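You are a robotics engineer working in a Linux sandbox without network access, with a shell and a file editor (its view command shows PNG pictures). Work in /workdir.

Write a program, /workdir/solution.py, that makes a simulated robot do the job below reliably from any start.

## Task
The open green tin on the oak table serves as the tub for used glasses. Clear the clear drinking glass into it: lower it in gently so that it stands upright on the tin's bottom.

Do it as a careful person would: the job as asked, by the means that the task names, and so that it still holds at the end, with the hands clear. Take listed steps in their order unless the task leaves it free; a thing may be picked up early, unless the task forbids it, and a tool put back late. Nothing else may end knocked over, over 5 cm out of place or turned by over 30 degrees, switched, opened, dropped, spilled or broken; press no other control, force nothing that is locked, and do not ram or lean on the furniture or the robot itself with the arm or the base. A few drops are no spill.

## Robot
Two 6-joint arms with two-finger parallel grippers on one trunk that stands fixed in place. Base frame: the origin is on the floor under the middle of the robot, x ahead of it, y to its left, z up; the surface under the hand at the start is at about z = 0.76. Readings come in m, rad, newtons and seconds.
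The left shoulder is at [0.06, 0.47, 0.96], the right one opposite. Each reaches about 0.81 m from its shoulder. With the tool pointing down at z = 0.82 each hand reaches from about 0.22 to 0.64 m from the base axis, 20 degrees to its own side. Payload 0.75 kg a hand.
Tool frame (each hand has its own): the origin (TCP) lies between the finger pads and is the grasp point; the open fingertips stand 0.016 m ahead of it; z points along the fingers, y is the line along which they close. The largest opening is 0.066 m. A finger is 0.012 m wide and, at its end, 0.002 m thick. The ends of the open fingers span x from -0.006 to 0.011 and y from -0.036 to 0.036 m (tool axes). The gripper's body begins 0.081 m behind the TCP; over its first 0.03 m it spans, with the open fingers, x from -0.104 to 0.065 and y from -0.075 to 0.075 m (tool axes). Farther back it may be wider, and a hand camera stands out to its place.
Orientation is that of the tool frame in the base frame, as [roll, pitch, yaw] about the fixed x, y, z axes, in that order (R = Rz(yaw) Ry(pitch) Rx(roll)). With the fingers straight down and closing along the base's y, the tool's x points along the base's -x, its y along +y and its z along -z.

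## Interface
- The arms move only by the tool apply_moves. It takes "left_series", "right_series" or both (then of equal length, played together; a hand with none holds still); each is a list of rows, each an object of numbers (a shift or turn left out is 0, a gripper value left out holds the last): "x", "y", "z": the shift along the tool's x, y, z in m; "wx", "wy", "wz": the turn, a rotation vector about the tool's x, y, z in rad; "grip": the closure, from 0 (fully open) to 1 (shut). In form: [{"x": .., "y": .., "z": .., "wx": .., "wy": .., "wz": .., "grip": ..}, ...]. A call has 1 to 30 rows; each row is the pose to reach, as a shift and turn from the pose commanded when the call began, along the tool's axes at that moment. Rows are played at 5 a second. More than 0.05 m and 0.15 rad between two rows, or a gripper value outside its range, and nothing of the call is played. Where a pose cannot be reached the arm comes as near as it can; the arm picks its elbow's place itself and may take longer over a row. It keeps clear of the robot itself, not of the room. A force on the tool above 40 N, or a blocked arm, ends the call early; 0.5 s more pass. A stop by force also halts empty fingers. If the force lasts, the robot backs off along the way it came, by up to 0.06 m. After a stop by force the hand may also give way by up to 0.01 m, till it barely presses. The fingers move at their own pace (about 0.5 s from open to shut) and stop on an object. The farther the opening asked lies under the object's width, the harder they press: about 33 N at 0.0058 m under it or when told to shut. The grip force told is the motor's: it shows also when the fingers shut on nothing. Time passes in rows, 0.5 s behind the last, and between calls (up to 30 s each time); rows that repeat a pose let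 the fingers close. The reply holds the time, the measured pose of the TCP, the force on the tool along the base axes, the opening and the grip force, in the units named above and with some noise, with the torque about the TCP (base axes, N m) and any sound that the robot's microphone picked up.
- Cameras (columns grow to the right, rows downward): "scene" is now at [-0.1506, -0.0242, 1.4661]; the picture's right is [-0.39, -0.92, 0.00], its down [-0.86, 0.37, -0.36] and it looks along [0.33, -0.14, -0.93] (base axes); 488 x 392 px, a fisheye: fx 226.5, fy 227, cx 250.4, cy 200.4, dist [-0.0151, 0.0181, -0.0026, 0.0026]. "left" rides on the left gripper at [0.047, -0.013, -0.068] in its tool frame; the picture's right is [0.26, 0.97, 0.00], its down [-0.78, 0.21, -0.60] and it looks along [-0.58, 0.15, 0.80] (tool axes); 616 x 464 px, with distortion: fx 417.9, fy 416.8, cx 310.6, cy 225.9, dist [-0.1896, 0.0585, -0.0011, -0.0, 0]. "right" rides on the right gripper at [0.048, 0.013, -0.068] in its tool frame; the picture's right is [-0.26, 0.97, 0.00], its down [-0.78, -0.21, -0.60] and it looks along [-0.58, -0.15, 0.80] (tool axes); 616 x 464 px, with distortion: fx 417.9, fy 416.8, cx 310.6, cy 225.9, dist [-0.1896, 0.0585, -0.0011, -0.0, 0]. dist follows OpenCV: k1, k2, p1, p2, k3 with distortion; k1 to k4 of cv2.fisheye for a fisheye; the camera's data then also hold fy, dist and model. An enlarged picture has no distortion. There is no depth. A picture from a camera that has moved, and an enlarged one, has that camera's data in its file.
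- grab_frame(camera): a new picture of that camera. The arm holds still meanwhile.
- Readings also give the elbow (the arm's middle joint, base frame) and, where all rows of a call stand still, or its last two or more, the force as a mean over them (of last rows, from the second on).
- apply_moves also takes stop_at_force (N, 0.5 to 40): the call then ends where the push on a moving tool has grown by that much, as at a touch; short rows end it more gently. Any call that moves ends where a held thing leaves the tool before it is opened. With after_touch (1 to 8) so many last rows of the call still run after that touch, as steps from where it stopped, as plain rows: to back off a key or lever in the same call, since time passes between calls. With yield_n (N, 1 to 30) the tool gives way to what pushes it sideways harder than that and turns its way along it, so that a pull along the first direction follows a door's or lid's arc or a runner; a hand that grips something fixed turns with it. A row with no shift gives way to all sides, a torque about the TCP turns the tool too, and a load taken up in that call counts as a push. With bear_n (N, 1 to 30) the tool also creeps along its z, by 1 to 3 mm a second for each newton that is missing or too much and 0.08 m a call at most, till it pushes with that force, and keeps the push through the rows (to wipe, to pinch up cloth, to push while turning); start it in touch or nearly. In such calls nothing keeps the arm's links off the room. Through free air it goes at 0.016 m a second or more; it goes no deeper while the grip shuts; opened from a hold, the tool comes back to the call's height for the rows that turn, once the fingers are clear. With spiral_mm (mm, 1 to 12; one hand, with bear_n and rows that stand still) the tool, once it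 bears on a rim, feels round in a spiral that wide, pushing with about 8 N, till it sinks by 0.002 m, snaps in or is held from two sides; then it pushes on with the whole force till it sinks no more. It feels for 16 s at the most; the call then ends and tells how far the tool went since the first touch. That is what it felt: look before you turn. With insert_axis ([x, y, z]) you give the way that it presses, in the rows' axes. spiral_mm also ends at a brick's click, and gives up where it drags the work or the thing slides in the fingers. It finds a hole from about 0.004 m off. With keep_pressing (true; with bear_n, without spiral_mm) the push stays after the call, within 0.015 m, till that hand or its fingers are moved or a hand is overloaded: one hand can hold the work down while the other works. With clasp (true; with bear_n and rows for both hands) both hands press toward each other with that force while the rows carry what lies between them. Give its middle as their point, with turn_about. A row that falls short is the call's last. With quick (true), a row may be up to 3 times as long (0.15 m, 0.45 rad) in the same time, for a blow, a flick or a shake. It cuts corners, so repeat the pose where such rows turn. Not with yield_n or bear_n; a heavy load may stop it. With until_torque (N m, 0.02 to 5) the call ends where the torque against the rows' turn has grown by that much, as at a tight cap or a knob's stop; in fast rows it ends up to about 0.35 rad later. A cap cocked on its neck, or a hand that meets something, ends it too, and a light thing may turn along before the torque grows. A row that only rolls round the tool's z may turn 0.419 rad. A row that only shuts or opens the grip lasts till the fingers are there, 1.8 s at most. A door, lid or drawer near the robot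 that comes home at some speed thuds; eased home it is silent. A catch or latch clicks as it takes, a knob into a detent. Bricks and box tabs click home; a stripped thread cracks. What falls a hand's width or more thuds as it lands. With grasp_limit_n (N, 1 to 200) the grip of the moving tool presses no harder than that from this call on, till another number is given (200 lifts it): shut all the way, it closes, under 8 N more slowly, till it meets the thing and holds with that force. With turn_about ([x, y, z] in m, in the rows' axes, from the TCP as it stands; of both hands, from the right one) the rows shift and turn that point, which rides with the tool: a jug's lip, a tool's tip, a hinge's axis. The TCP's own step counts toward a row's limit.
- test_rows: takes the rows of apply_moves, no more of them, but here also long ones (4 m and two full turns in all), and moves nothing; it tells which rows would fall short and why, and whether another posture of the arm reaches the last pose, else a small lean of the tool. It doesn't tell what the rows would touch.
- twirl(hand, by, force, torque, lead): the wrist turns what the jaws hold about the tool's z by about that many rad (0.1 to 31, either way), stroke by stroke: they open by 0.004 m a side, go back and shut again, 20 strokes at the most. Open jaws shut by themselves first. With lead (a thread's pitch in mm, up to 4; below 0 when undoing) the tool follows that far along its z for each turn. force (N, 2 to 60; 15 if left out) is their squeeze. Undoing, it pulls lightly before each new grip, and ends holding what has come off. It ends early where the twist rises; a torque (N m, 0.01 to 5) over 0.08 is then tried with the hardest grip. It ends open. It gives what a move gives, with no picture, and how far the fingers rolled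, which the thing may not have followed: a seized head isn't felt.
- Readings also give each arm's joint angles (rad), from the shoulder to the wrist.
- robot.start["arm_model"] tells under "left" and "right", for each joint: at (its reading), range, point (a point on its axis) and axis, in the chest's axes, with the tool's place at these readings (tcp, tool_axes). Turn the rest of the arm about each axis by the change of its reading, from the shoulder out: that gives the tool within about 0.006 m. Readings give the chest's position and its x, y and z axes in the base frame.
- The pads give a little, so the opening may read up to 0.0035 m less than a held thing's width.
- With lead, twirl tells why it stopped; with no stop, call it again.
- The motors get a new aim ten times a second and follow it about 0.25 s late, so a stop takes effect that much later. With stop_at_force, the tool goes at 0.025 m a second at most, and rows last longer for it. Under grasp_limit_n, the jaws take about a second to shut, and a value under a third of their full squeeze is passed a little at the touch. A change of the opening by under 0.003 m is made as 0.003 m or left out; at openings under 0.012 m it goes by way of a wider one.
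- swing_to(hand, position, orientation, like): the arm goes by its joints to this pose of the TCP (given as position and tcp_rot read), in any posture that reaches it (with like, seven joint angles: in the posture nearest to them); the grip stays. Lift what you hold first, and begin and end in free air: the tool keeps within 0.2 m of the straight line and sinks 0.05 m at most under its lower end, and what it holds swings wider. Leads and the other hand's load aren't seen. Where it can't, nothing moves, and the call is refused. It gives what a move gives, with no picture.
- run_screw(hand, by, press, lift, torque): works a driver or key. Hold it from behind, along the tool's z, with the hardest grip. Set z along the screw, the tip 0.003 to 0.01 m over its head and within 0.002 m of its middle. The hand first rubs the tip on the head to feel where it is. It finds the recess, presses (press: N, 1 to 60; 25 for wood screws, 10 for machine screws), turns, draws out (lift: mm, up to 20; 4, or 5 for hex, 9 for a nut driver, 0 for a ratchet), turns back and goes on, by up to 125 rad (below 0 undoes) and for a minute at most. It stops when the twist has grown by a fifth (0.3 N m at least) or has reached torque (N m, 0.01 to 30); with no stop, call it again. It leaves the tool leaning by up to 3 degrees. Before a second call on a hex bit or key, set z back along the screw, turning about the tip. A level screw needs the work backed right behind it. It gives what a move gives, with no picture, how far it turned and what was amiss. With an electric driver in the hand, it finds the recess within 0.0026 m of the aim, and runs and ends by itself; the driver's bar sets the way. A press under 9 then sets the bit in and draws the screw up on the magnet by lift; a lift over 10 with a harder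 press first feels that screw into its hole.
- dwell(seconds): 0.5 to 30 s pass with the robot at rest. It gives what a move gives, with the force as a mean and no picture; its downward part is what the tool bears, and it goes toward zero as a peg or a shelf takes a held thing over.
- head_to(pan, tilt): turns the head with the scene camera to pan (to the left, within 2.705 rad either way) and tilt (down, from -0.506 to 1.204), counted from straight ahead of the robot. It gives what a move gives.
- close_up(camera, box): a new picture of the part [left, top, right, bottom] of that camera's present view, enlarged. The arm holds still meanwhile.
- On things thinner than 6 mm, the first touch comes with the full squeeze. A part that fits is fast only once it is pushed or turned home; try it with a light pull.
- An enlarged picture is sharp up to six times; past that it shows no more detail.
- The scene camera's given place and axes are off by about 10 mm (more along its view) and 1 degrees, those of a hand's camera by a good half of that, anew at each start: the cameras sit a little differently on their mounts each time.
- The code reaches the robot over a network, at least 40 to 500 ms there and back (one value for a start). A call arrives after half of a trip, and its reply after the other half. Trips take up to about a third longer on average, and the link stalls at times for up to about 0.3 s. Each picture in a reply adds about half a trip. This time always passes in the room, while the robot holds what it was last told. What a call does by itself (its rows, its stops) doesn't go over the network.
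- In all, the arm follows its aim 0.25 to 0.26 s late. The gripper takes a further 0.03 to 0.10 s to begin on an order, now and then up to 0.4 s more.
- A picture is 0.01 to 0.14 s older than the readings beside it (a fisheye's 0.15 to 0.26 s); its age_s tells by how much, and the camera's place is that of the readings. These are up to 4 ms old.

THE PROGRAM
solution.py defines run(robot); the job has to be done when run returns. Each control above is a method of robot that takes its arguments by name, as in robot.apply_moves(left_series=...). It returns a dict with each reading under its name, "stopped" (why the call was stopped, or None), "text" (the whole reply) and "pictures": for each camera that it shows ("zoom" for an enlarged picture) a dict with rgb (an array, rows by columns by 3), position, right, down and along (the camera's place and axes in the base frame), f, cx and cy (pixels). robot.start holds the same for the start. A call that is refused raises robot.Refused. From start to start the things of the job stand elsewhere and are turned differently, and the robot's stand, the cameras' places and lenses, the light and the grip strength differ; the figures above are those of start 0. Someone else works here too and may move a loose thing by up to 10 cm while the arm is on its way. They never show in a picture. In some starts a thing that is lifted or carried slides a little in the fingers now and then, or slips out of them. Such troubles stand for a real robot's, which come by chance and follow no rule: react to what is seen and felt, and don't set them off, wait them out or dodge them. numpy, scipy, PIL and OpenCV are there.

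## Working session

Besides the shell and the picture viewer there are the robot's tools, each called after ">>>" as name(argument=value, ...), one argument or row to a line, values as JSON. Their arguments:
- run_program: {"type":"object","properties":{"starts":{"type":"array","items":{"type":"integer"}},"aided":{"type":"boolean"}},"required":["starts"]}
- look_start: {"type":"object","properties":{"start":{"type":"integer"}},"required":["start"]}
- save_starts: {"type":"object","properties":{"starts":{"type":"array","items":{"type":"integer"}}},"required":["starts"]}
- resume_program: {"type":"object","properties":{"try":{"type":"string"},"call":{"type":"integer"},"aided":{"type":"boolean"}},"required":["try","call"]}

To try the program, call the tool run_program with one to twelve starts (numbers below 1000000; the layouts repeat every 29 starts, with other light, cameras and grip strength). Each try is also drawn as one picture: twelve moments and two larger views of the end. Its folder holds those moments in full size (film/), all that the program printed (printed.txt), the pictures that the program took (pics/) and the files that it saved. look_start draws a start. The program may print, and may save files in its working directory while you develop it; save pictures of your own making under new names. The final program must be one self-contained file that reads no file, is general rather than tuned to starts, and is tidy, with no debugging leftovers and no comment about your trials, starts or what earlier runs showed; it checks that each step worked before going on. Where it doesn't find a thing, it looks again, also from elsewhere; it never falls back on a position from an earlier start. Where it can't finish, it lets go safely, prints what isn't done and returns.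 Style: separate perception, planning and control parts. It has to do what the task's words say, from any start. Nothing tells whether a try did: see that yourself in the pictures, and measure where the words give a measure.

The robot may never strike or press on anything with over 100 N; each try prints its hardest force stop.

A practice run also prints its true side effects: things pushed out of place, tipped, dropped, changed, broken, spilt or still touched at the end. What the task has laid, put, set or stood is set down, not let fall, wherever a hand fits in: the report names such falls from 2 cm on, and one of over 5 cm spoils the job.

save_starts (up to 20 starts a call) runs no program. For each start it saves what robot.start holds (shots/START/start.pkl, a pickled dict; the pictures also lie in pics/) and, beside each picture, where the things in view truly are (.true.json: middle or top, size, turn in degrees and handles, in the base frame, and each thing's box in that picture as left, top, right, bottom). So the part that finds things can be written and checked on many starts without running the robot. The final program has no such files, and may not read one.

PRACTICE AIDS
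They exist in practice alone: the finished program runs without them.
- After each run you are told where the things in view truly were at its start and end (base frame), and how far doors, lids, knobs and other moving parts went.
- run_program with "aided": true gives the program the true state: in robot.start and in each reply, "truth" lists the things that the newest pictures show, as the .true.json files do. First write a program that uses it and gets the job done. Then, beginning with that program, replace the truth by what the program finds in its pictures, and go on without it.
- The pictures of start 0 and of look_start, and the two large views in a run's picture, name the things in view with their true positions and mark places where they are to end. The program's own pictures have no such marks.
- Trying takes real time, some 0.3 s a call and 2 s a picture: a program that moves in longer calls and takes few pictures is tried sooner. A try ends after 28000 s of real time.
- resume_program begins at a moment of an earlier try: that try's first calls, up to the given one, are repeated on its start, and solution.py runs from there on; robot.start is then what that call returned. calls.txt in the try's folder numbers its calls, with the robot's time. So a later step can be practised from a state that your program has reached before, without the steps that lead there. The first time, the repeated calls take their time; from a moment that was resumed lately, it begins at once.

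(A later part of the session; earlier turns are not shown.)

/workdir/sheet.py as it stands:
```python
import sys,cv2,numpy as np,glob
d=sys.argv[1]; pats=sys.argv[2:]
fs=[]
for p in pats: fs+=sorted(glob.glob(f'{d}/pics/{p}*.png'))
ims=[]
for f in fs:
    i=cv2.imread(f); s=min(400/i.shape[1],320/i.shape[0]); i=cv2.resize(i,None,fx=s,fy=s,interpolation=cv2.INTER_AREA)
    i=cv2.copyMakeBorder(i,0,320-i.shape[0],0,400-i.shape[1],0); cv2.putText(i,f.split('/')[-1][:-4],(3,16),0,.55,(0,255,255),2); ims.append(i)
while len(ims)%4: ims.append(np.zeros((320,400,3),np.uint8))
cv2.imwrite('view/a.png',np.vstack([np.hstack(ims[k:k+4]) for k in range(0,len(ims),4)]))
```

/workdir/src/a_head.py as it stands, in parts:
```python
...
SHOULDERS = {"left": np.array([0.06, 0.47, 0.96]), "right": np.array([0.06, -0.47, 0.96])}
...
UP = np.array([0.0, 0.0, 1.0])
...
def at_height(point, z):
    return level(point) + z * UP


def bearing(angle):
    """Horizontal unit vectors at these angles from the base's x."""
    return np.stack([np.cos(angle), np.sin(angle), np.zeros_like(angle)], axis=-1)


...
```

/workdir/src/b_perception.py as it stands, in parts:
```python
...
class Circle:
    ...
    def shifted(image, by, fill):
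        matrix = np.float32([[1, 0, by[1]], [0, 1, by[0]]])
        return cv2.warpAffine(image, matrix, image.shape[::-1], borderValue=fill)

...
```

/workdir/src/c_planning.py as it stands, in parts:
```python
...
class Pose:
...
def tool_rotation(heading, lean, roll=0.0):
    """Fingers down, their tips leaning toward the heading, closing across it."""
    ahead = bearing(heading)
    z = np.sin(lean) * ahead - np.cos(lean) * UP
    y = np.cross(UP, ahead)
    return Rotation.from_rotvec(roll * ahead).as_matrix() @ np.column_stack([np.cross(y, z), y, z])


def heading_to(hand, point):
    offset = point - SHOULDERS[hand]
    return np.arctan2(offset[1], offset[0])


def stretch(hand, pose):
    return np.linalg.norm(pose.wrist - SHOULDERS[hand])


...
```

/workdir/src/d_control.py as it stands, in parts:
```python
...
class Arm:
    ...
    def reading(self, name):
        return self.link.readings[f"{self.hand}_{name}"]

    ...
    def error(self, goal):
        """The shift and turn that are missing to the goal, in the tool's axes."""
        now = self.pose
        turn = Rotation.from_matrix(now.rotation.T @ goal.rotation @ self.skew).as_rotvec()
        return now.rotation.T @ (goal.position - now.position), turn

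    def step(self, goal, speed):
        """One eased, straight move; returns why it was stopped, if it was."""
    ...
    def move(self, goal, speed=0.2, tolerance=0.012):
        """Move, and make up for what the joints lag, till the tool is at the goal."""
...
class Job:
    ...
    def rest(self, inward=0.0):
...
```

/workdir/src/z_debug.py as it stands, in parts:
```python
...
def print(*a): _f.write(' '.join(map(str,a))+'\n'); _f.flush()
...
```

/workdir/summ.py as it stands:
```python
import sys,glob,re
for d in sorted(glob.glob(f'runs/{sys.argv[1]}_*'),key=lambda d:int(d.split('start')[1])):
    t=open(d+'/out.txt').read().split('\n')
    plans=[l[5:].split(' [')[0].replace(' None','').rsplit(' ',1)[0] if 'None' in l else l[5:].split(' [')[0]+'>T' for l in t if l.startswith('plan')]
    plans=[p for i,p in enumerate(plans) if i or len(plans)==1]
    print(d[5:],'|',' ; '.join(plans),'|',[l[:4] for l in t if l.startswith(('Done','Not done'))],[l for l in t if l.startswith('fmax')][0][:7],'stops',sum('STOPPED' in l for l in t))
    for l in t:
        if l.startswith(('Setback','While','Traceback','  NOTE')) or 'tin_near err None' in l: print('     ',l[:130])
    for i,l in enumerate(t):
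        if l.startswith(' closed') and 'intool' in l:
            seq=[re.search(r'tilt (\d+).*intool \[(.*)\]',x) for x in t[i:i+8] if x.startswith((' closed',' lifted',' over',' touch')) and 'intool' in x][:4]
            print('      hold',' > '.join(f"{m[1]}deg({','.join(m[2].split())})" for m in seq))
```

View /workdir/runs/010_start32/film.png

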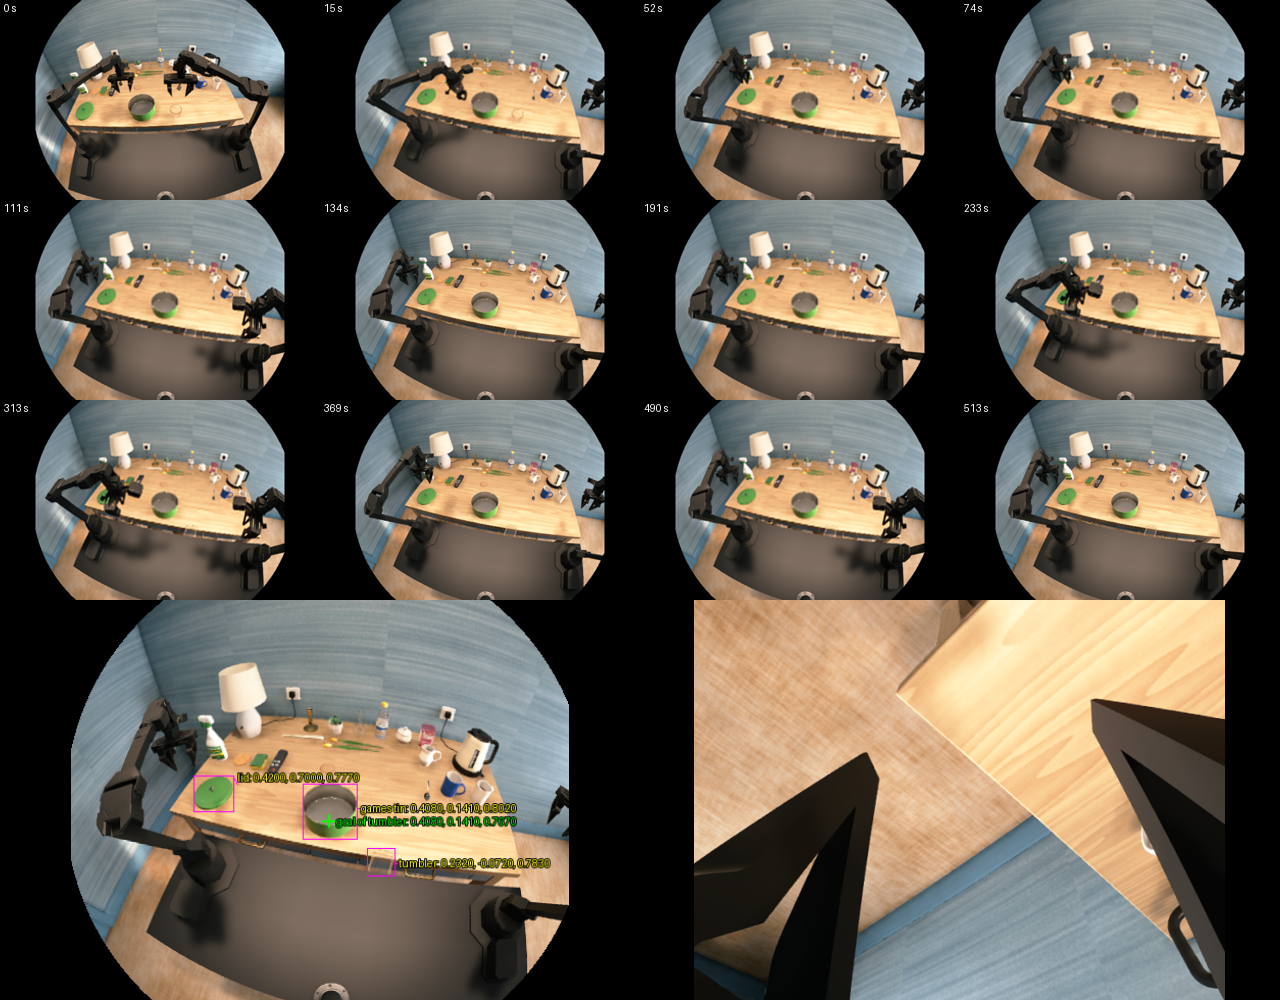

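```bash
cd /workdir; sed -n '14,36p' runs/010_start35/moves.txt | cut -c1-130; echo ...; grep -B2 STOP runs/010_start35/moves.txt | sed -n '5,16p' | cut -c1-130; echo == 40; grep -n "met some" -B9 runs/010_start40/out.txt | cut -c1-200; grep lower_to runs/010_start40/moves.txt | head -12 | cut -c1-130
```

```text
48.5 right locate str 0.576 cmd r 9 z -23 pos [579 -96 829] Fr -29.5 Fz 1.4 |F| 29.5 gap 0.066 gf 0.0 
49.5 right locate str 0.576 cmd r 0 z 0 pos [577 -93 829] Fr -25.0 Fz 1.6 |F| 25.1 gap 0.066 gf 0.0 
52.2 right set_opening str 0.577 cmd r 0 z 0 pos [578 -92 830] Fr -24.1 Fz 0.6 |F| 24.1 gap 0.0035 gf 33.1 
54.0 right lift str 0.578 cmd r -0 z 30 pos [571 -96 829] Fr -8.3 Fz -10.4 |F| 13.3 gap 0.0035 gf 32.8 
55.4 right lift str 0.579 cmd r 6 z 30 pos [575 -93 853] Fr -4.1 Fz -10.6 |F| 11.4 gap 0.0035 gf 33.6 
58.0 right lift str 0.598 cmd r 1 z 90 pos [577 -93 943] Fr -3.7 Fz -11.6 |F| 12.3 gap 0.0035 gf 33.2 
60.2 right tin_near str 0.595 cmd r -105 z -2 pos [572 -92 950] Fr -32.9 Fz -9.0 |F| 34.1 gap 0.0035 gf 33.3 STOP
64.6 right tin_near str 0.554 cmd r 31 z -10 pos [342  51 928] Fr -16.4 Fz -9.1 |F| 18.8 gap 0.0035 gf 33.1 
65.6 right tin_near str 0.555 cmd r 3 z 14 pos [341  54 932] Fr -8.1 Fz -10.4 |F| 13.2 gap 0.0035 gf 33.2 
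66.5 right tin_near str 0.556 cmd r 1 z 10 pos [340  55 936] Fr -2.4 Fz -12.2 |F| 12.5 gap 0.0035 gf 32.8 
69.2 right lower_to_touch str 0.550 cmd r 1 z -22 pos [341  59 926] Fr 27.0 Fz -0.4 |F| 27.0 gap 0.0035 gf 33.3 
70.5 right lower_to_touch str 0.547 cmd r -3 z -12 pos [339  56 918] Fr 20.9 Fz -0.8 |F| 21.0 gap 0.0035 gf 33.6 
71.9 right lower_to_touch str 0.546 cmd r -0 z -12 pos [341  56 918] Fr 13.1 Fz 2.5 |F| 13.3 gap 0.0035 gf 33.0 
73.9 right let_go str 0.551 cmd r 1 z 25 pos [340  52 925] Fr -10.6 Fz -10.0 |F| 14.6 gap 0.0035 gf 32.5 
75.2 right let_go str 0.555 cmd r 4 z 17 pos [342  56 936] Fr 8.8 Fz -5.9 |F| 10.6 gap 0.0035 gf 33.2 
80.2 right let_go str 0.598 cmd r 113 z 2 pos [576 -90 965] Fr -36.5 Fz -11.2 |F| 38.2 gap 0.0035 gf 32.6 
81.3 right let_go str 0.599 cmd r -2 z -22 pos [580 -94 949] Fr 7.6 Fz 4.5 |F| 8.8 gap 0.0035 gf 33.0 
83.5 right lower_to_touch str 0.593 cmd r -2 z -22 pos [578 -94 925] Fr 0.9 Fz 2.9 |F| 3.1 gap 0.0035 gf 33.1 
85.0 right lower_to_touch str 0.590 cmd r -0 z -12 pos [577 -93 912] Fr 10.5 Fz 5.0 |F| 11.6 gap 0.0035 gf 33.7 
86.4 right lower_to_touch str 0.588 cmd r 0 z -12 pos [577 -93 903] Fr 7.8 Fz 4.9 |F| 9.3 gap 0.0035 gf 33.1 
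88.0 right lower_to_touch str 0.584 cmd r -0 z -12 pos [577 -92 890] Fr 7.8 Fz 3.3 |F| 8.5 gap 0.0035 gf 33.0 
89.4 right lower_to_touch str 0.581 cmd r -1 z -12 pos [576 -93 877] Fr -3.4 Fz 1.7 |F| 3.9 gap 0.0035 gf 33.4 
90.7 right lower_to_touch str 0.581 cmd r 1 z -12 pos [577 -93 866] Fr 1.0 Fz 1.9 |F| 2.4 gap 0.0035 gf 33.2 
...
131.8 right lift str 0.584 cmd r 6 z 29 pos [578 -95 852] Fr 2.5 Fz -10.1 |F| 10.4 gap 0.005 gf 32.9 
134.4 right lift str 0.599 cmd r -3 z 90 pos [577 -94 942] Fr -2.7 Fz -12.5 |F| 12.8 gap 0.005 gf 32.7 
136.7 right tin_near str 0.596 cmd r -109 z -1 pos [570 -90 950] Fr -34.0 Fz -9.4 |F| 35.2 gap 0.005 gf 32.7 STOP
138.4 right tin_near str 0.585 cmd r -92 z -5 pos [546 -78 928] Fr -35.9 Fz -8.4 |F| 36.9 gap 0.005 gf 33.3 STOP
--
191.2 right lift str 0.581 cmd r 4 z 25 pos [584 -89 854] Fr 3.4 Fz -9.7 |F| 10.3 gap 0.0041 gf 33.1 
193.7 right lift str 0.598 cmd r -0 z 90 pos [585 -89 944] Fr 18.0 Fz -4.4 |F| 18.5 gap 0.0041 gf 33.1 
195.9 right tin_near str 0.596 cmd r -121 z -1 pos [582 -87 950] Fr -10.3 Fz -2.7 |F| 10.7 gap 0.0041 gf 33.1 STOP
197.6 right tin_near str 0.585 cmd r -111 z -1 pos [560 -80 924] Fr -33.4 Fz -8.1 |F| 34.4 gap 0.0041 gf 33.5 STOP
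--
245.9 right lift str 0.583 cmd r 4 z 30 pos [595 -88 856] Fr 5.9 Fz -10.8 |F| 12.3 gap 0.0056 gf 32.5 
248.5 right lift str 0.598 cmd r -1 z 89 pos [593 -89 943] Fr -3.2 Fz -12.3 |F| 12.7 gap 0.0056 gf 32.7 
== 40
18-  locate [372 -80 852] err [-1  9  0] skew [ 4.9  0.3 -1.6] off [-4 -2 -1] 0.87
19-  locate [373 -81 851] err [ 0  8 -1] skew [ 5.7 -0.  -1.5] off [-4 -2 -1] 0.87
20- preclose t54.1 gap 0.0661 Fz 3.6 tcp [344 -58 828] str 0.453 | glass [373 -89 806] tilt 0 foot 0.76 intool [ 21 -38  21]
21- closed t56.0 gap 0.0042 Fz 2.6 tcp [344 -55 829] str 0.452 | glass [374 -84 808] tilt 4 foot 0.758 intool [ 18 -37  20]
22- lifted t60.8 gap 0.0038 Fz -12.8 tcp [345 -58 944] str 0.481 | glass [373 -84 922] tilt 3 foot 0.874 intool [ 16 -35  22]
23-  tin_near err [-12 -15  -1]
24-  tin_near err [-13 -16   0]
25- over t65.0 gap 0.0038 Fz -8.0 tcp [294  83 943] str 0.576 | glass [331  86 925] tilt 6 foot 0.875 intool [ 13 -35  19]
26- touch left 0.0684 t69.5 gap 0.0038 Fz 3.4 tcp [294  82 902] str 0.565 | glass [333  84 884] tilt 6 foot 0.834 intool [ 14 -36  18]
27:Setback: the glass met something on its way down.
67.1 right lower_to_touch str 0.562 cmd r -1 z -22 pos [295  87 928] Fr 6.4 Fz 4.7 |F| 8.0 gap 0.0038 gf 27.8 
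68.3 right lower_to_touch str 0.554 cmd r -5 z -12 pos [293  80 906] Fr 13.9 Fz 2.8 |F| 14.2 gap 0.0038 gf 28.1 
69.5 right lower_to_touch str 0.552 cmd r 2 z -12 pos [294  82 902] Fr 8.7 Fz 3.4 |F| 9.3 gap 0.0038 gf 27.6 
77.9 right lower_to_touch str 0.471 cmd r 0 z -22 pos [345 -58 938] Fr 7.9 Fz 4.0 |F| 8.9 gap 0.0038 gf 27.9 
79.1 right lower_to_touch str 0.471 cmd r -0 z -12 pos [346 -58 928] Fr -7.6 Fz -0.5 |F| 7.6 gap 0.0038 gf 28.0 
80.4 right lower_to_touch str 0.469 cmd r -0 z -12 pos [345 -57 918] Fr 3.4 Fz 3.3 |F| 4.8 gap 0.0038 gf 28.3 
81.6 right lower_to_touch str 0.467 cmd r -1 z -12 pos [344 -57 907] Fr 3.4 Fz 4.6 |F| 5.7 gap 0.0038 gf 27.9 
82.8 right lower_to_touch str 0.464 cmd r -0 z -12 pos [343 -57 896] Fr 4.1 Fz 3.7 |F| 5.5 gap 0.0038 gf 28.1 
84.1 right lower_to_touch str 0.459 cmd r 0 z -12 pos [344 -58 884] Fr 3.2 Fz 4.7 |F| 5.7 gap 0.0038 gf 27.9 
85.3 right lower_to_touch str 0.457 cmd r 1 z -12 pos [344 -57 871] Fr 3.9 Fz 4.4 |F| 6.1 gap 0.0038 gf 28.1 
86.5 right lower_to_touch str 0.453 cmd r -0 z -12 pos [344 -58 859] Fr 3.9 Fz 4.6 |F| 6.1 gap 0.0038 gf 28.0 
87.9 right lower_to_touch str 0.452 cmd r 1 z -12 pos [344 -57 844] Fr 5.2 Fz 2.6 |F| 5.8 gap 0.0038 gf 27.7 
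```

```bash
cd /workdir; python3 - <<'E'
import pickle,numpy as np
s=pickle.load(open('shots/0/start.pkl','rb'))
for h in ('left',):
    m=s['arm_model'][h]
    for k,v in m.items():
        if isinstance(v,list) and isinstance(v[0],dict):
            for j in v: print(j)
        else: print(k,v)
E
cat runs/010_*/moves.txt | awk '{s=$5; F=$0; sub(/.*\|F\| /,"",F); split(F,a," "); b=int(s*100)/100; if(a[1]>m[b])m[b]=a[1]; n[b]++; t[b]+=a[1]} END{for(b in m) if (b>0.47) print b,n[b],t[b]/n[b],m[b]}' | sort
```

```text
at [0.72187, 0.18378, 0.0, 1.43239, 0.0, 1.53921, 0.71942]
range [[-3.05433, 3.05433], [-1.81514, 1.22173], [0.0, 0.0], [0.03491, 3.10669], [-3.05433, 3.05433], [-1.8326, 2.19911], [-3.05433, 3.05433]]
point [[0.06, 0.47, -0.0481], [0.06, 0.47, 0.0], [0.06, 0.47, 0.0], [0.1451, 0.3951, 0.2841], [0.2951, 0.2631, 0.275], [0.37, 0.1971, 0.2705], [0.369, 0.198, 0.1657]]
axis [[0.0, 0.0, -1.0], [0.6608, 0.7506, 0.0], [0.0, 0.0, 0.0], [0.6608, 0.7506, 0.0], [-0.7498, 0.6601, 0.0453], [0.6608, 0.7506, -0.0001], [0.0103, -0.009, 0.9999]]
slides [False, False, False, False, False, False, False]
tcp [0.368, 0.1989, 0.0707]
tool_axes [[-1.0, 0.0016, 0.0096], [0.0017, 1.0, 0.009], [-0.0095, 0.009, -0.9999]]
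0.48 18 13.9889 23.0
0.49 13 7.96923 16.9
0.5 17 9.58824 20.6
0.51 12 12.6083 21.4
0.52 5 5.96 8.0
0.53 16 14.65 24.7
0.54 25 15.044 25.4
0.55 72 14.2097 31.4
0.56 71 16.1944 31.7
0.57 84 14.5667 33.5
0.58 88 15.4023 36.9
0.59 48 16.7187 39.1
0.6 3 12.3667 22.6
```

```bash
cd /workdir; grep NOTE runs/010_start41/out.txt | head -4; tail -8 runs/010_start41/moves.txt | cut -c1-120
cat src/a_head.py src/b_perception.py src/c_planning.py src/d_control.py > solution.py; cat >> solution.py <<'E'

def run(robot):
    f=open('out.txt','w')
    def P(*a): f.write(' '.join(map(str,a))+'\n'); f.flush()
    job=Job(robot); arm=job.arms['right']; job.rest()
    sh=SHOULDERS['right']; hd=0.6; R=tool_rotation(hd,0.5)
    def at(s,z=1.0):
        w=sh+np.sqrt(s*s-(z+0.2*np.cos(0.5)-0.96)**2)*bearing(hd); p=w+0.2*R[:,2]; return Pose(at_height(p,z),R)
    for s in (0.575,0.585,0.593):
        for v in (0.015,0.05,0.12,0.24):
            try: arm.move(at(s),0.03,0.003)
            except Setback as e: P('setback',e)
            s0=stretch('right',arm.pose)
            st=arm.step(at(s0-(0.04 if v<0.02 else 0.12)),v)
            P(s,round(s0,3),v,'STOP' if st else 'ok',round(stretch('right',arm.pose),3),arm.reading('contact_force'))
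    job.rest()
    for x in (0.18,0.2,0.22,0.24):
        for z in (0.8,0.83,0.85):
          for lean in (0,0.35):
            g=Pose(np.array([x,-0.14,z]),tool_rotation(heading_to('right',np.array([x,-0.14,z])),lean))
            rows=[]
            for gg in (g.shifted(0.15*UP),g):
                sft,t=arm.error(gg); rows.append(dict(zip(("x","y","z","wx","wy","wz"),map(float,np.r_[sft,t]))))
            r=robot.test_rows(right_series=rows)
            P(x,z,lean,list(r.keys()) if x==0.18 and z==0.8 and lean==0 else '',r['text'][:300])
E
```

```text
  NOTE right hand out of reach, approached as far as the arm can: row 3 (row 3: the arm would meet the robot's body; short by 0.006 m and 0.0 rad)
  NOTE right hand out of reach, approached as far as the arm can: row 2 (row 2: the arm would meet the robot's body; short by 0.008 m and 0.017 rad)
  NOTE right hand out of reach, approached as far as the arm can: row 1 (row 1: the arm would meet the robot's body; short by 0.003 m and 0.0 rad)
  NOTE right hand out of reach, approached as far as the arm can: row 1 (row 1: the arm would meet the robot's body; short by 0.003 m and 0.0 rad)
251.1 right locate str 0.299 cmd r 16 z -36 pos [ 211 -150  852] Fr -4.9 Fz 8.8 |F| 10.1 gap 0.0655 gf 0.2 
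252.6 right locate str 0.299 cmd r 13 z -24 pos [ 212 -148  851] Fr -15.9 Fz 19.3 |F| 25.0 gap 0.0655 gf 0.0 
253.9 right locate str 0.299 cmd r 11 z -23 pos [ 212 -148  851] Fr -15.5 Fz 18.7 |F| 24.3 gap 0.0655 gf 0.0 
255.2 right locate str 0.299 cmd r 11 z -23 pos [ 212 -148  851] Fr -16.4 Fz 19.7 |F| 25.6 gap 0.0655 gf 0.0 
256.6 right locate str 0.299 cmd r 10 z -23 pos [ 212 -148  851] Fr -15.5 Fz 19.6 |F| 25.0 gap 0.0655 gf 0.2 
259.8 right survey str 0.358 cmd r 5 z 139 pos [ 213 -148  971] Fr 0.1 Fz -9.9 |F| 10.0 gap 0.0655 gf 0.1 
261.1 right survey str 0.361 cmd r -1 z 19 pos [ 213 -149  989] Fr 1.0 Fz -9.2 |F| 9.3 gap 0.0655 gf 0.1 
265.1 right survey str 0.402 cmd r -186 z 156 pos [ 278 -470 1100] Fr -8.7 Fz -10.2 |F| 13.5 gap 0.0655 gf 0.1 
```

>>> run_program(
  starts=[35],
  aided=true,
)

```text
start 35: the program ran to its end; ended at 151 s after 66 calls; force stops 0; side effects: none; picture: runs/011_start35/film.png
truly, at the start (base frame, m): tumbler middle [0.53, -0.152, 0.806], turned -177.0 degrees; games tin middle [0.355, 0.044, 0.802], turned -132.0 degrees; mug middle [0.649, -0.72, 0.807], turned -70.0 degrees; mug middle [0.649, -0.56, 0.807], turned -120.0 degrees
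truly, at the end (base frame, m): tumbler middle [0.53, -0.152, 0.806], turned -177.0 degrees; games tin middle [0.355, 0.044, 0.802], turned -132.0 degrees; lid middle [0.37, 0.55, 0.777], turned 90.0 degrees
truly, parts that move: spray trigger turns from 0 (shut) to 20 (open) degrees: -0 at the start, -0 to -0 on the way, -0 at the end; remote power key slides from 0 (shut) to 2 (open) mm: -0 at the start, -0 to -0 on the way, -0 at the end; remote louder key slides from 0 (shut) to 2 (open) mm: -0 at the start, -0 to -0 on the way, -0 at the end; remote quieter key slides from 0 (shut) to 2 (open) mm: -0 at the start, -0 to -0 on the way, -0 at the end; remote channel key slides from 0 (shut) to 2 (open) mm: -0 at the start, -0 to -0 on the way, -0 at the end
```

```bash
cd /workdir; cut -c1-330 runs/011_start35/out.txt
```

```text
0.575 0.575 0.015 ok 0.535 [20.6, 14.2, 3.0]
0.575 0.575 0.05 ok 0.458 [15.5, 11.0, 3.1]
0.575 0.574 0.12 ok 0.456 [15.7, 10.4, 2.4]
0.575 0.574 0.24 ok 0.457 [16.1, 9.6, 1.7]
0.585 0.585 0.015 ok 0.547 [23.3, 16.7, 4.7]
0.585 0.585 0.05 ok 0.465 [15.9, 9.8, 3.4]
0.585 0.585 0.12 ok 0.468 [16.3, 10.1, 2.7]
0.585 0.584 0.24 ok 0.467 [15.7, 10.9, 3.1]
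0.593 0.592 0.015 ok 0.552 [23.7, 16.7, 4.1]
0.593 0.593 0.05 ok 0.475 [17.7, 11.3, 2.7]
0.593 0.594 0.12 ok 0.476 [16.8, 11.6, 2.2]
0.593 0.593 0.24 ok 0.475 [16.4, 10.5, 2.5]
0.18 0.8 0 ['stopped', 'text', 'right hand would fall short', 'truth', 'pictures'] right hand would fall short: row 2 (row 2: the arm would meet the robot's body; short by 0.05 m and 0.0 rad; no clear posture reaches the last pose from here)
0.18 0.8 0.35  right hand would fall short: row 2 (row 2: the arm would meet the robot's body; short by 0.053 m and 0.0 rad; no clear posture reaches the last pose from here)
0.18 0.83 0  right hand would fall short: row 2 (row 2: the arm would meet the robot's body; short by 0.02 m and 0.0 rad; no clear posture reaches the last pose from here)
0.18 0.83 0.35  right hand would fall short: row 2 (row 2: the arm would meet the robot's body; short by 0.023 m and 0.0 rad; no clear posture reaches the last pose from here)
0.18 0.85 0  every row is in reach
0.18 0.85 0.35  right hand would fall short: row 2 (row 2: the arm would meet the robot's body; short by 0.003 m and 0.0 rad; no clear posture reaches the last pose from here; it does with the tool turned by [-0.122, 0.227, 0.052] rad about the base axes)
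0.2 0.8 0  right hand would fall short: row 2 (row 2: the arm would meet the robot's body; short by 0.05 m and 0.0 rad; no clear posture reaches the last pose from here)
0.2 0.8 0.35  right hand would fall short: row 2 (row 2: the arm would meet the robot's body; short by 0.051 m and 0.0 rad; no clear posture reaches the last pose from here)
0.2 0.83 0  right hand would fall short: row 2 (row 2: the arm would meet the robot's body; short by 0.02 m and 0.0 rad; no clear posture reaches the last pose from here)
0.2 0.83 0.35  right hand would fall short: row 2 (row 2: the arm would meet the robot's body; short by 0.022 m and 0.0 rad; no clear posture reaches the last pose from here)
0.2 0.85 0  every row is in reach
0.2 0.85 0.35  every row is in reach
0.22 0.8 0  right hand would fall short: row 2 (row 2: the arm would meet the robot's body; short by 0.02 m and 0.0 rad; no clear posture reaches the last pose from here; it does with the tool turned by [-0.087, 0.244, 0.0] rad about the base axes)
0.22 0.8 0.35  right hand would fall short: row 2 (row 2: the arm would meet the robot's body; short by 0.028 m and 0.0 rad; no clear posture reaches the last pose from here; it does with the tool turned by [-0.192, 0.471, 0.122] rad about the base axes)
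0.22 0.83 0  every row is in reach
0.22 0.83 0.35  every row is in reach
0.22 0.85 0  every row is in reach
0.22 0.85 0.35  every row is in reach
0.24 0.8 0  every row is in reach
0.24 0.8 0.35  every row is in reach
0.24 0.83 0  every row is in reach
0.24 0.83 0.35  every row is in reach
0.24 0.85 0  every row is in reach
0.24 0.85 0.35  every row is in reach
```

```bash
cd /workdir; python3 sheet.py runs/009_start15 064_left 067_left 071_left 073_left 102_left 104_left 118_left 122_left
```

```text
(no output)
```

View /workdir/view/a.png

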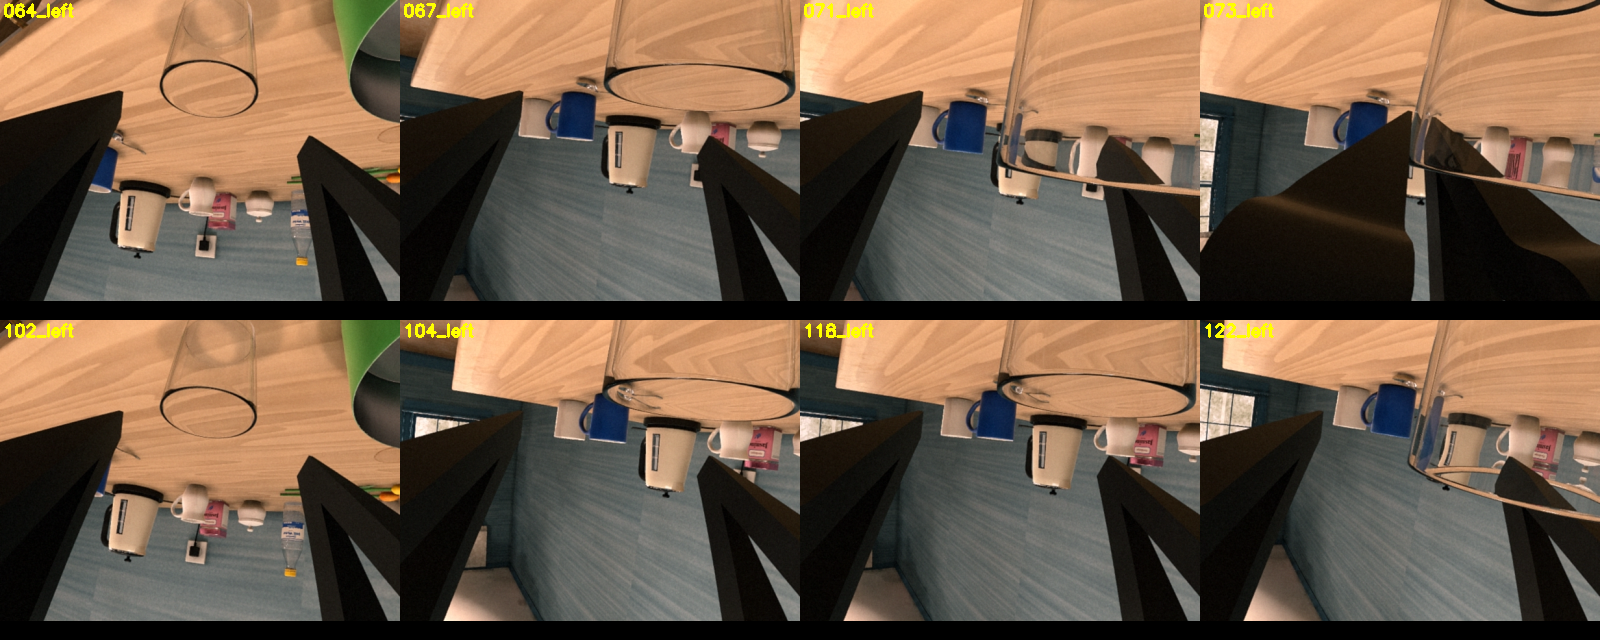

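```bash
cd /workdir; cat > pinch.py <<'E'
import sys,glob,pickle,numpy as np
from scipy.spatial.transform import Rotation as R
rows=[]
for p in sys.argv[1:]:
  for f in sorted(glob.glob(f'runs/{p}_*/log.pkl')):
    L=[e for e in pickle.load(open(f,'rb')) if e['name']=='grab_frame' and e['args']['camera']!='scene' and 'tumbler' in e['truth']]
    for a,b,c in zip(L,L[1:],L[2:]):
        h=a['args']['camera']
        if b['args']['camera']==h and a['st'][h+'_finger_gap']>0.03 and 0.001<b['st'][h+'_finger_gap']<0.012:
            M=R.from_euler('xyz',a['st'][h+'_tcp_rot']).as_matrix(); y=M[:,1]*[1,1,0]; y/=np.linalg.norm(y); ah=np.cross(y,[0,0,1])
            lean=np.degrees(np.arctan2(M[:,2]@ah,-M[2,2])); g0=np.array(a['truth']['tumbler']['centre']); d=np.array(b['truth']['tumbler']['centre'])-g0
            side=np.sign((np.array(a['st'][h+'_position'])-g0)@y)
            rows.append((lean,f.split('/')[1],h[0],side,d@ah*1000,d@y*side*1000,b['truth']['tumbler']['tilt'],c['truth']['tumbler']['tilt'],b['st'][h+'_finger_gap']*1000))
for r in sorted(rows): print('lean %3.0f %-12s %s %+d fwd %5.1f out %5.1f tilt %2d>%2d gap %.1f'%r)
E
python3 pinch.py 008 009 010
```

```text
lean  -1 010_start38  r +1 fwd   0.6 out   0.8 tilt  2> 3 gap 3.9
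lean   2 010_start34  r +1 fwd   3.4 out   1.1 tilt  4> 4 gap 2.7
lean   2 008_start4   r +1 fwd   0.6 out   0.8 tilt  3> 3 gap 2.7
lean   3 009_start26  r +1 fwd  -0.6 out   3.1 tilt  3> 3 gap 3.7
lean   4 010_start45  r +1 fwd   0.4 out   1.4 tilt  2> 2 gap 4.1
lean   9 008_start0   l -1 fwd   8.2 out   1.2 tilt  8> 7 gap 3.2
lean  13 010_start34  l -1 fwd   8.9 out  -1.2 tilt  6> 5 gap 4.0
lean  15 010_start40  r +1 fwd   4.9 out   1.3 tilt  4> 3 gap 4.2
lean  16 010_start40  l -1 fwd   1.3 out   0.5 tilt  2> 4 gap 4.9
lean  19 010_start30  r +1 fwd   7.7 out  -1.0 tilt  4> 4 gap 3.8
lean  20 010_start35  r +1 fwd   8.7 out  -3.0 tilt  6> 6 gap 3.5
lean  20 010_start41  r +1 fwd   4.4 out   0.7 tilt  3> 0 gap 4.9
lean  20 010_start35  r +1 fwd   4.8 out  -3.4 tilt  3> 2 gap 5.1
lean  22 010_start38  l -1 fwd   4.1 out   0.0 tilt  4> 4 gap 4.5
lean  22 010_start35  r +1 fwd   6.1 out  -4.6 tilt  9> 9 gap 4.2
lean  24 010_start35  r +1 fwd   8.1 out  -4.8 tilt  8> 8 gap 5.4
lean  24 010_start35  r +1 fwd   5.5 out  -1.4 tilt  3> 3 gap 5.7
lean  28 010_start37  r +1 fwd   4.4 out  -0.8 tilt  3> 3 gap 5.8
lean  29 010_start36  r +1 fwd  10.8 out  -5.7 tilt 11> 9 gap 4.0
lean  30 010_start35  r +1 fwd   5.2 out  -2.5 tilt 10>10 gap 5.6
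lean  32 010_start35  r +1 fwd   4.7 out  -1.7 tilt  2> 3 gap 5.8
lean  32 010_start42  r +1 fwd   4.2 out   0.1 tilt  3> 4 gap 5.5
lean  33 010_start39  r +1 fwd   6.6 out   1.2 tilt  3> 2 gap 6.1
lean  37 008_start4   l -1 fwd  -2.0 out  -0.2 tilt  2> 3 gap 7.8
lean  44 009_start14  l -1 fwd   8.0 out  -3.2 tilt  4> 6 gap 6.1
lean  52 009_start14  l -1 fwd   8.1 out  -2.8 tilt  2> 1 gap 6.4
lean  53 009_start14  r +1 fwd   9.6 out  -3.4 tilt  2> 2 gap 6.7
lean  53 009_start15  l -1 fwd   9.3 out  -5.4 tilt  4> 2 gap 6.9
lean  54 009_start15  r +1 fwd   2.9 out  -0.7 tilt  3> 2 gap 7.1
lean  56 009_start14  l -1 fwd   9.9 out  -6.2 tilt  5> 2 gap 5.2
lean  59 009_start14  l -1 fwd   8.9 out  -3.2 tilt  2> 2 gap 4.6
lean  62 009_start15  l -1 fwd   4.7 out  -1.7 tilt  1> 2 gap 5.7
```

```bash
cd /workdir; python3 - <<'E'
import glob,re,numpy as np
for f in sorted(glob.glob('runs/010_*/moves.txt')):
    free=[];seq=[];out=[]
    for l in open(f):
        m=re.search(r'(\w+) str ([\d.]+) cmd r (\S+) z (\S+) pos \[\s*(\S+)\s+(\S+)\s+(\S+)\] Fr (\S+) Fz (\S+)',l)
        s=float(m[2]); z=float(m[7])/1000; h=z+0.19-0.96; r=np.sqrt(s*s-h*h); F=(float(m[9])*r-float(m[8])*h)/s
        if m[1]=='lower_to_touch': seq.append(f'{z*1000:.0f}:{F:.1f}')
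        else:
            free.append(F)
            if seq: out.append(seq); seq=[]
    print(f[9:17],'free max %.1f min %.1f'%(max(free),min(free)))
    for s in out[:2]: print('    ',' '.join(s))
E
```

```text
start30/ free max 5.7 min -12.1
     927:1.8 915:3.1 903:1.4 891:2.5 880:3.0 867:2.9 855:2.2 851:2.2 846:0.9 842:1.3 839:1.3 838:6.5 838:4.1
start32/ free max 5.5 min -10.0
start34/ free max 5.4 min -13.1
     848:3.4 844:2.8 840:3.3 837:3.4 832:2.5 829:3.1 829:7.9 828:10.8
     930:3.5 916:2.5 905:3.0 894:2.6 881:2.7 870:2.6 858:3.3 848:3.6 844:2.7 841:3.6 838:2.4 836:6.6 836:8.6 836:9.3
start35/ free max 6.5 min -11.6
     926:-8.0 918:-6.4 918:-1.1
     925:2.6 912:2.3 903:3.0 890:1.6 877:2.3 866:1.7 854:2.5 846:2.7 843:1.8 838:1.5 836:2.1 832:2.8 830:9.3 830:7.1 830:7.8
start36/ free max 7.4 min -13.8
     936:2.7 925:2.8 912:3.1 900:3.0 887:1.9 875:2.2 862:2.7 860:2.4 858:2.8 852:1.9 850:2.1 845:2.2 842:3.3 839:1.6 838:3.0 838:4.1
start37/ free max 7.0 min -13.3
     927:-0.2 916:1.8 909:2.7 897:2.5 886:2.4 870:3.4 862:1.4 852:1.6 848:1.6 848:3.7 844:2.2 844:3.3 842:4.0 841:8.2
start38/ free max 5.6 min -11.7
     856:2.6 841:1.8 836:2.1 836:0.8 834:2.2 832:3.2 827:1.4 824:2.2 823:6.0 823:12.9
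     940:2.8 927:2.2 916:2.5 905:2.7 892:2.3 879:1.8 867:2.3 856:2.4 852:3.6 847:1.5 844:2.9 842:2.2 841:3.5 837:1.3 836:6.3 836:8.5
start39/ free max 7.4 min -12.0
     931:2.4 919:1.9 906:1.8 895:1.8 883:3.5 871:2.1 860:1.9 856:2.6 854:2.0 848:3.4 841:3.0 842:3.0 841:1.3
start40/ free max 6.2 min -13.3
     928:2.7 906:-0.7 902:1.2
     938:0.9 928:2.1 918:2.1 907:3.4 896:2.4 884:3.8 871:3.4 859:3.7 844:1.7 842:2.1 838:3.3 836:3.3 834:3.3 830:2.4 829:7.9 829:12.8
start41/ free max 29.9 min -13.9
start42/ free max 6.2 min -12.8
     935:3.4 920:-0.8 902:-3.2 892:-2.2 885:0.2 875:1.8 863:3.4 859:-0.0 858:0.5 855:2.2 850:2.9 848:5.2 848:2.4
start45/ free max 5.9 min -13.3
     923:2.9 911:2.9 899:3.2 888:3.5 874:2.9 863:3.3 852:3.1 842:2.4 841:2.9 836:0.5 835:2.8 834:5.4 834:6.0
```

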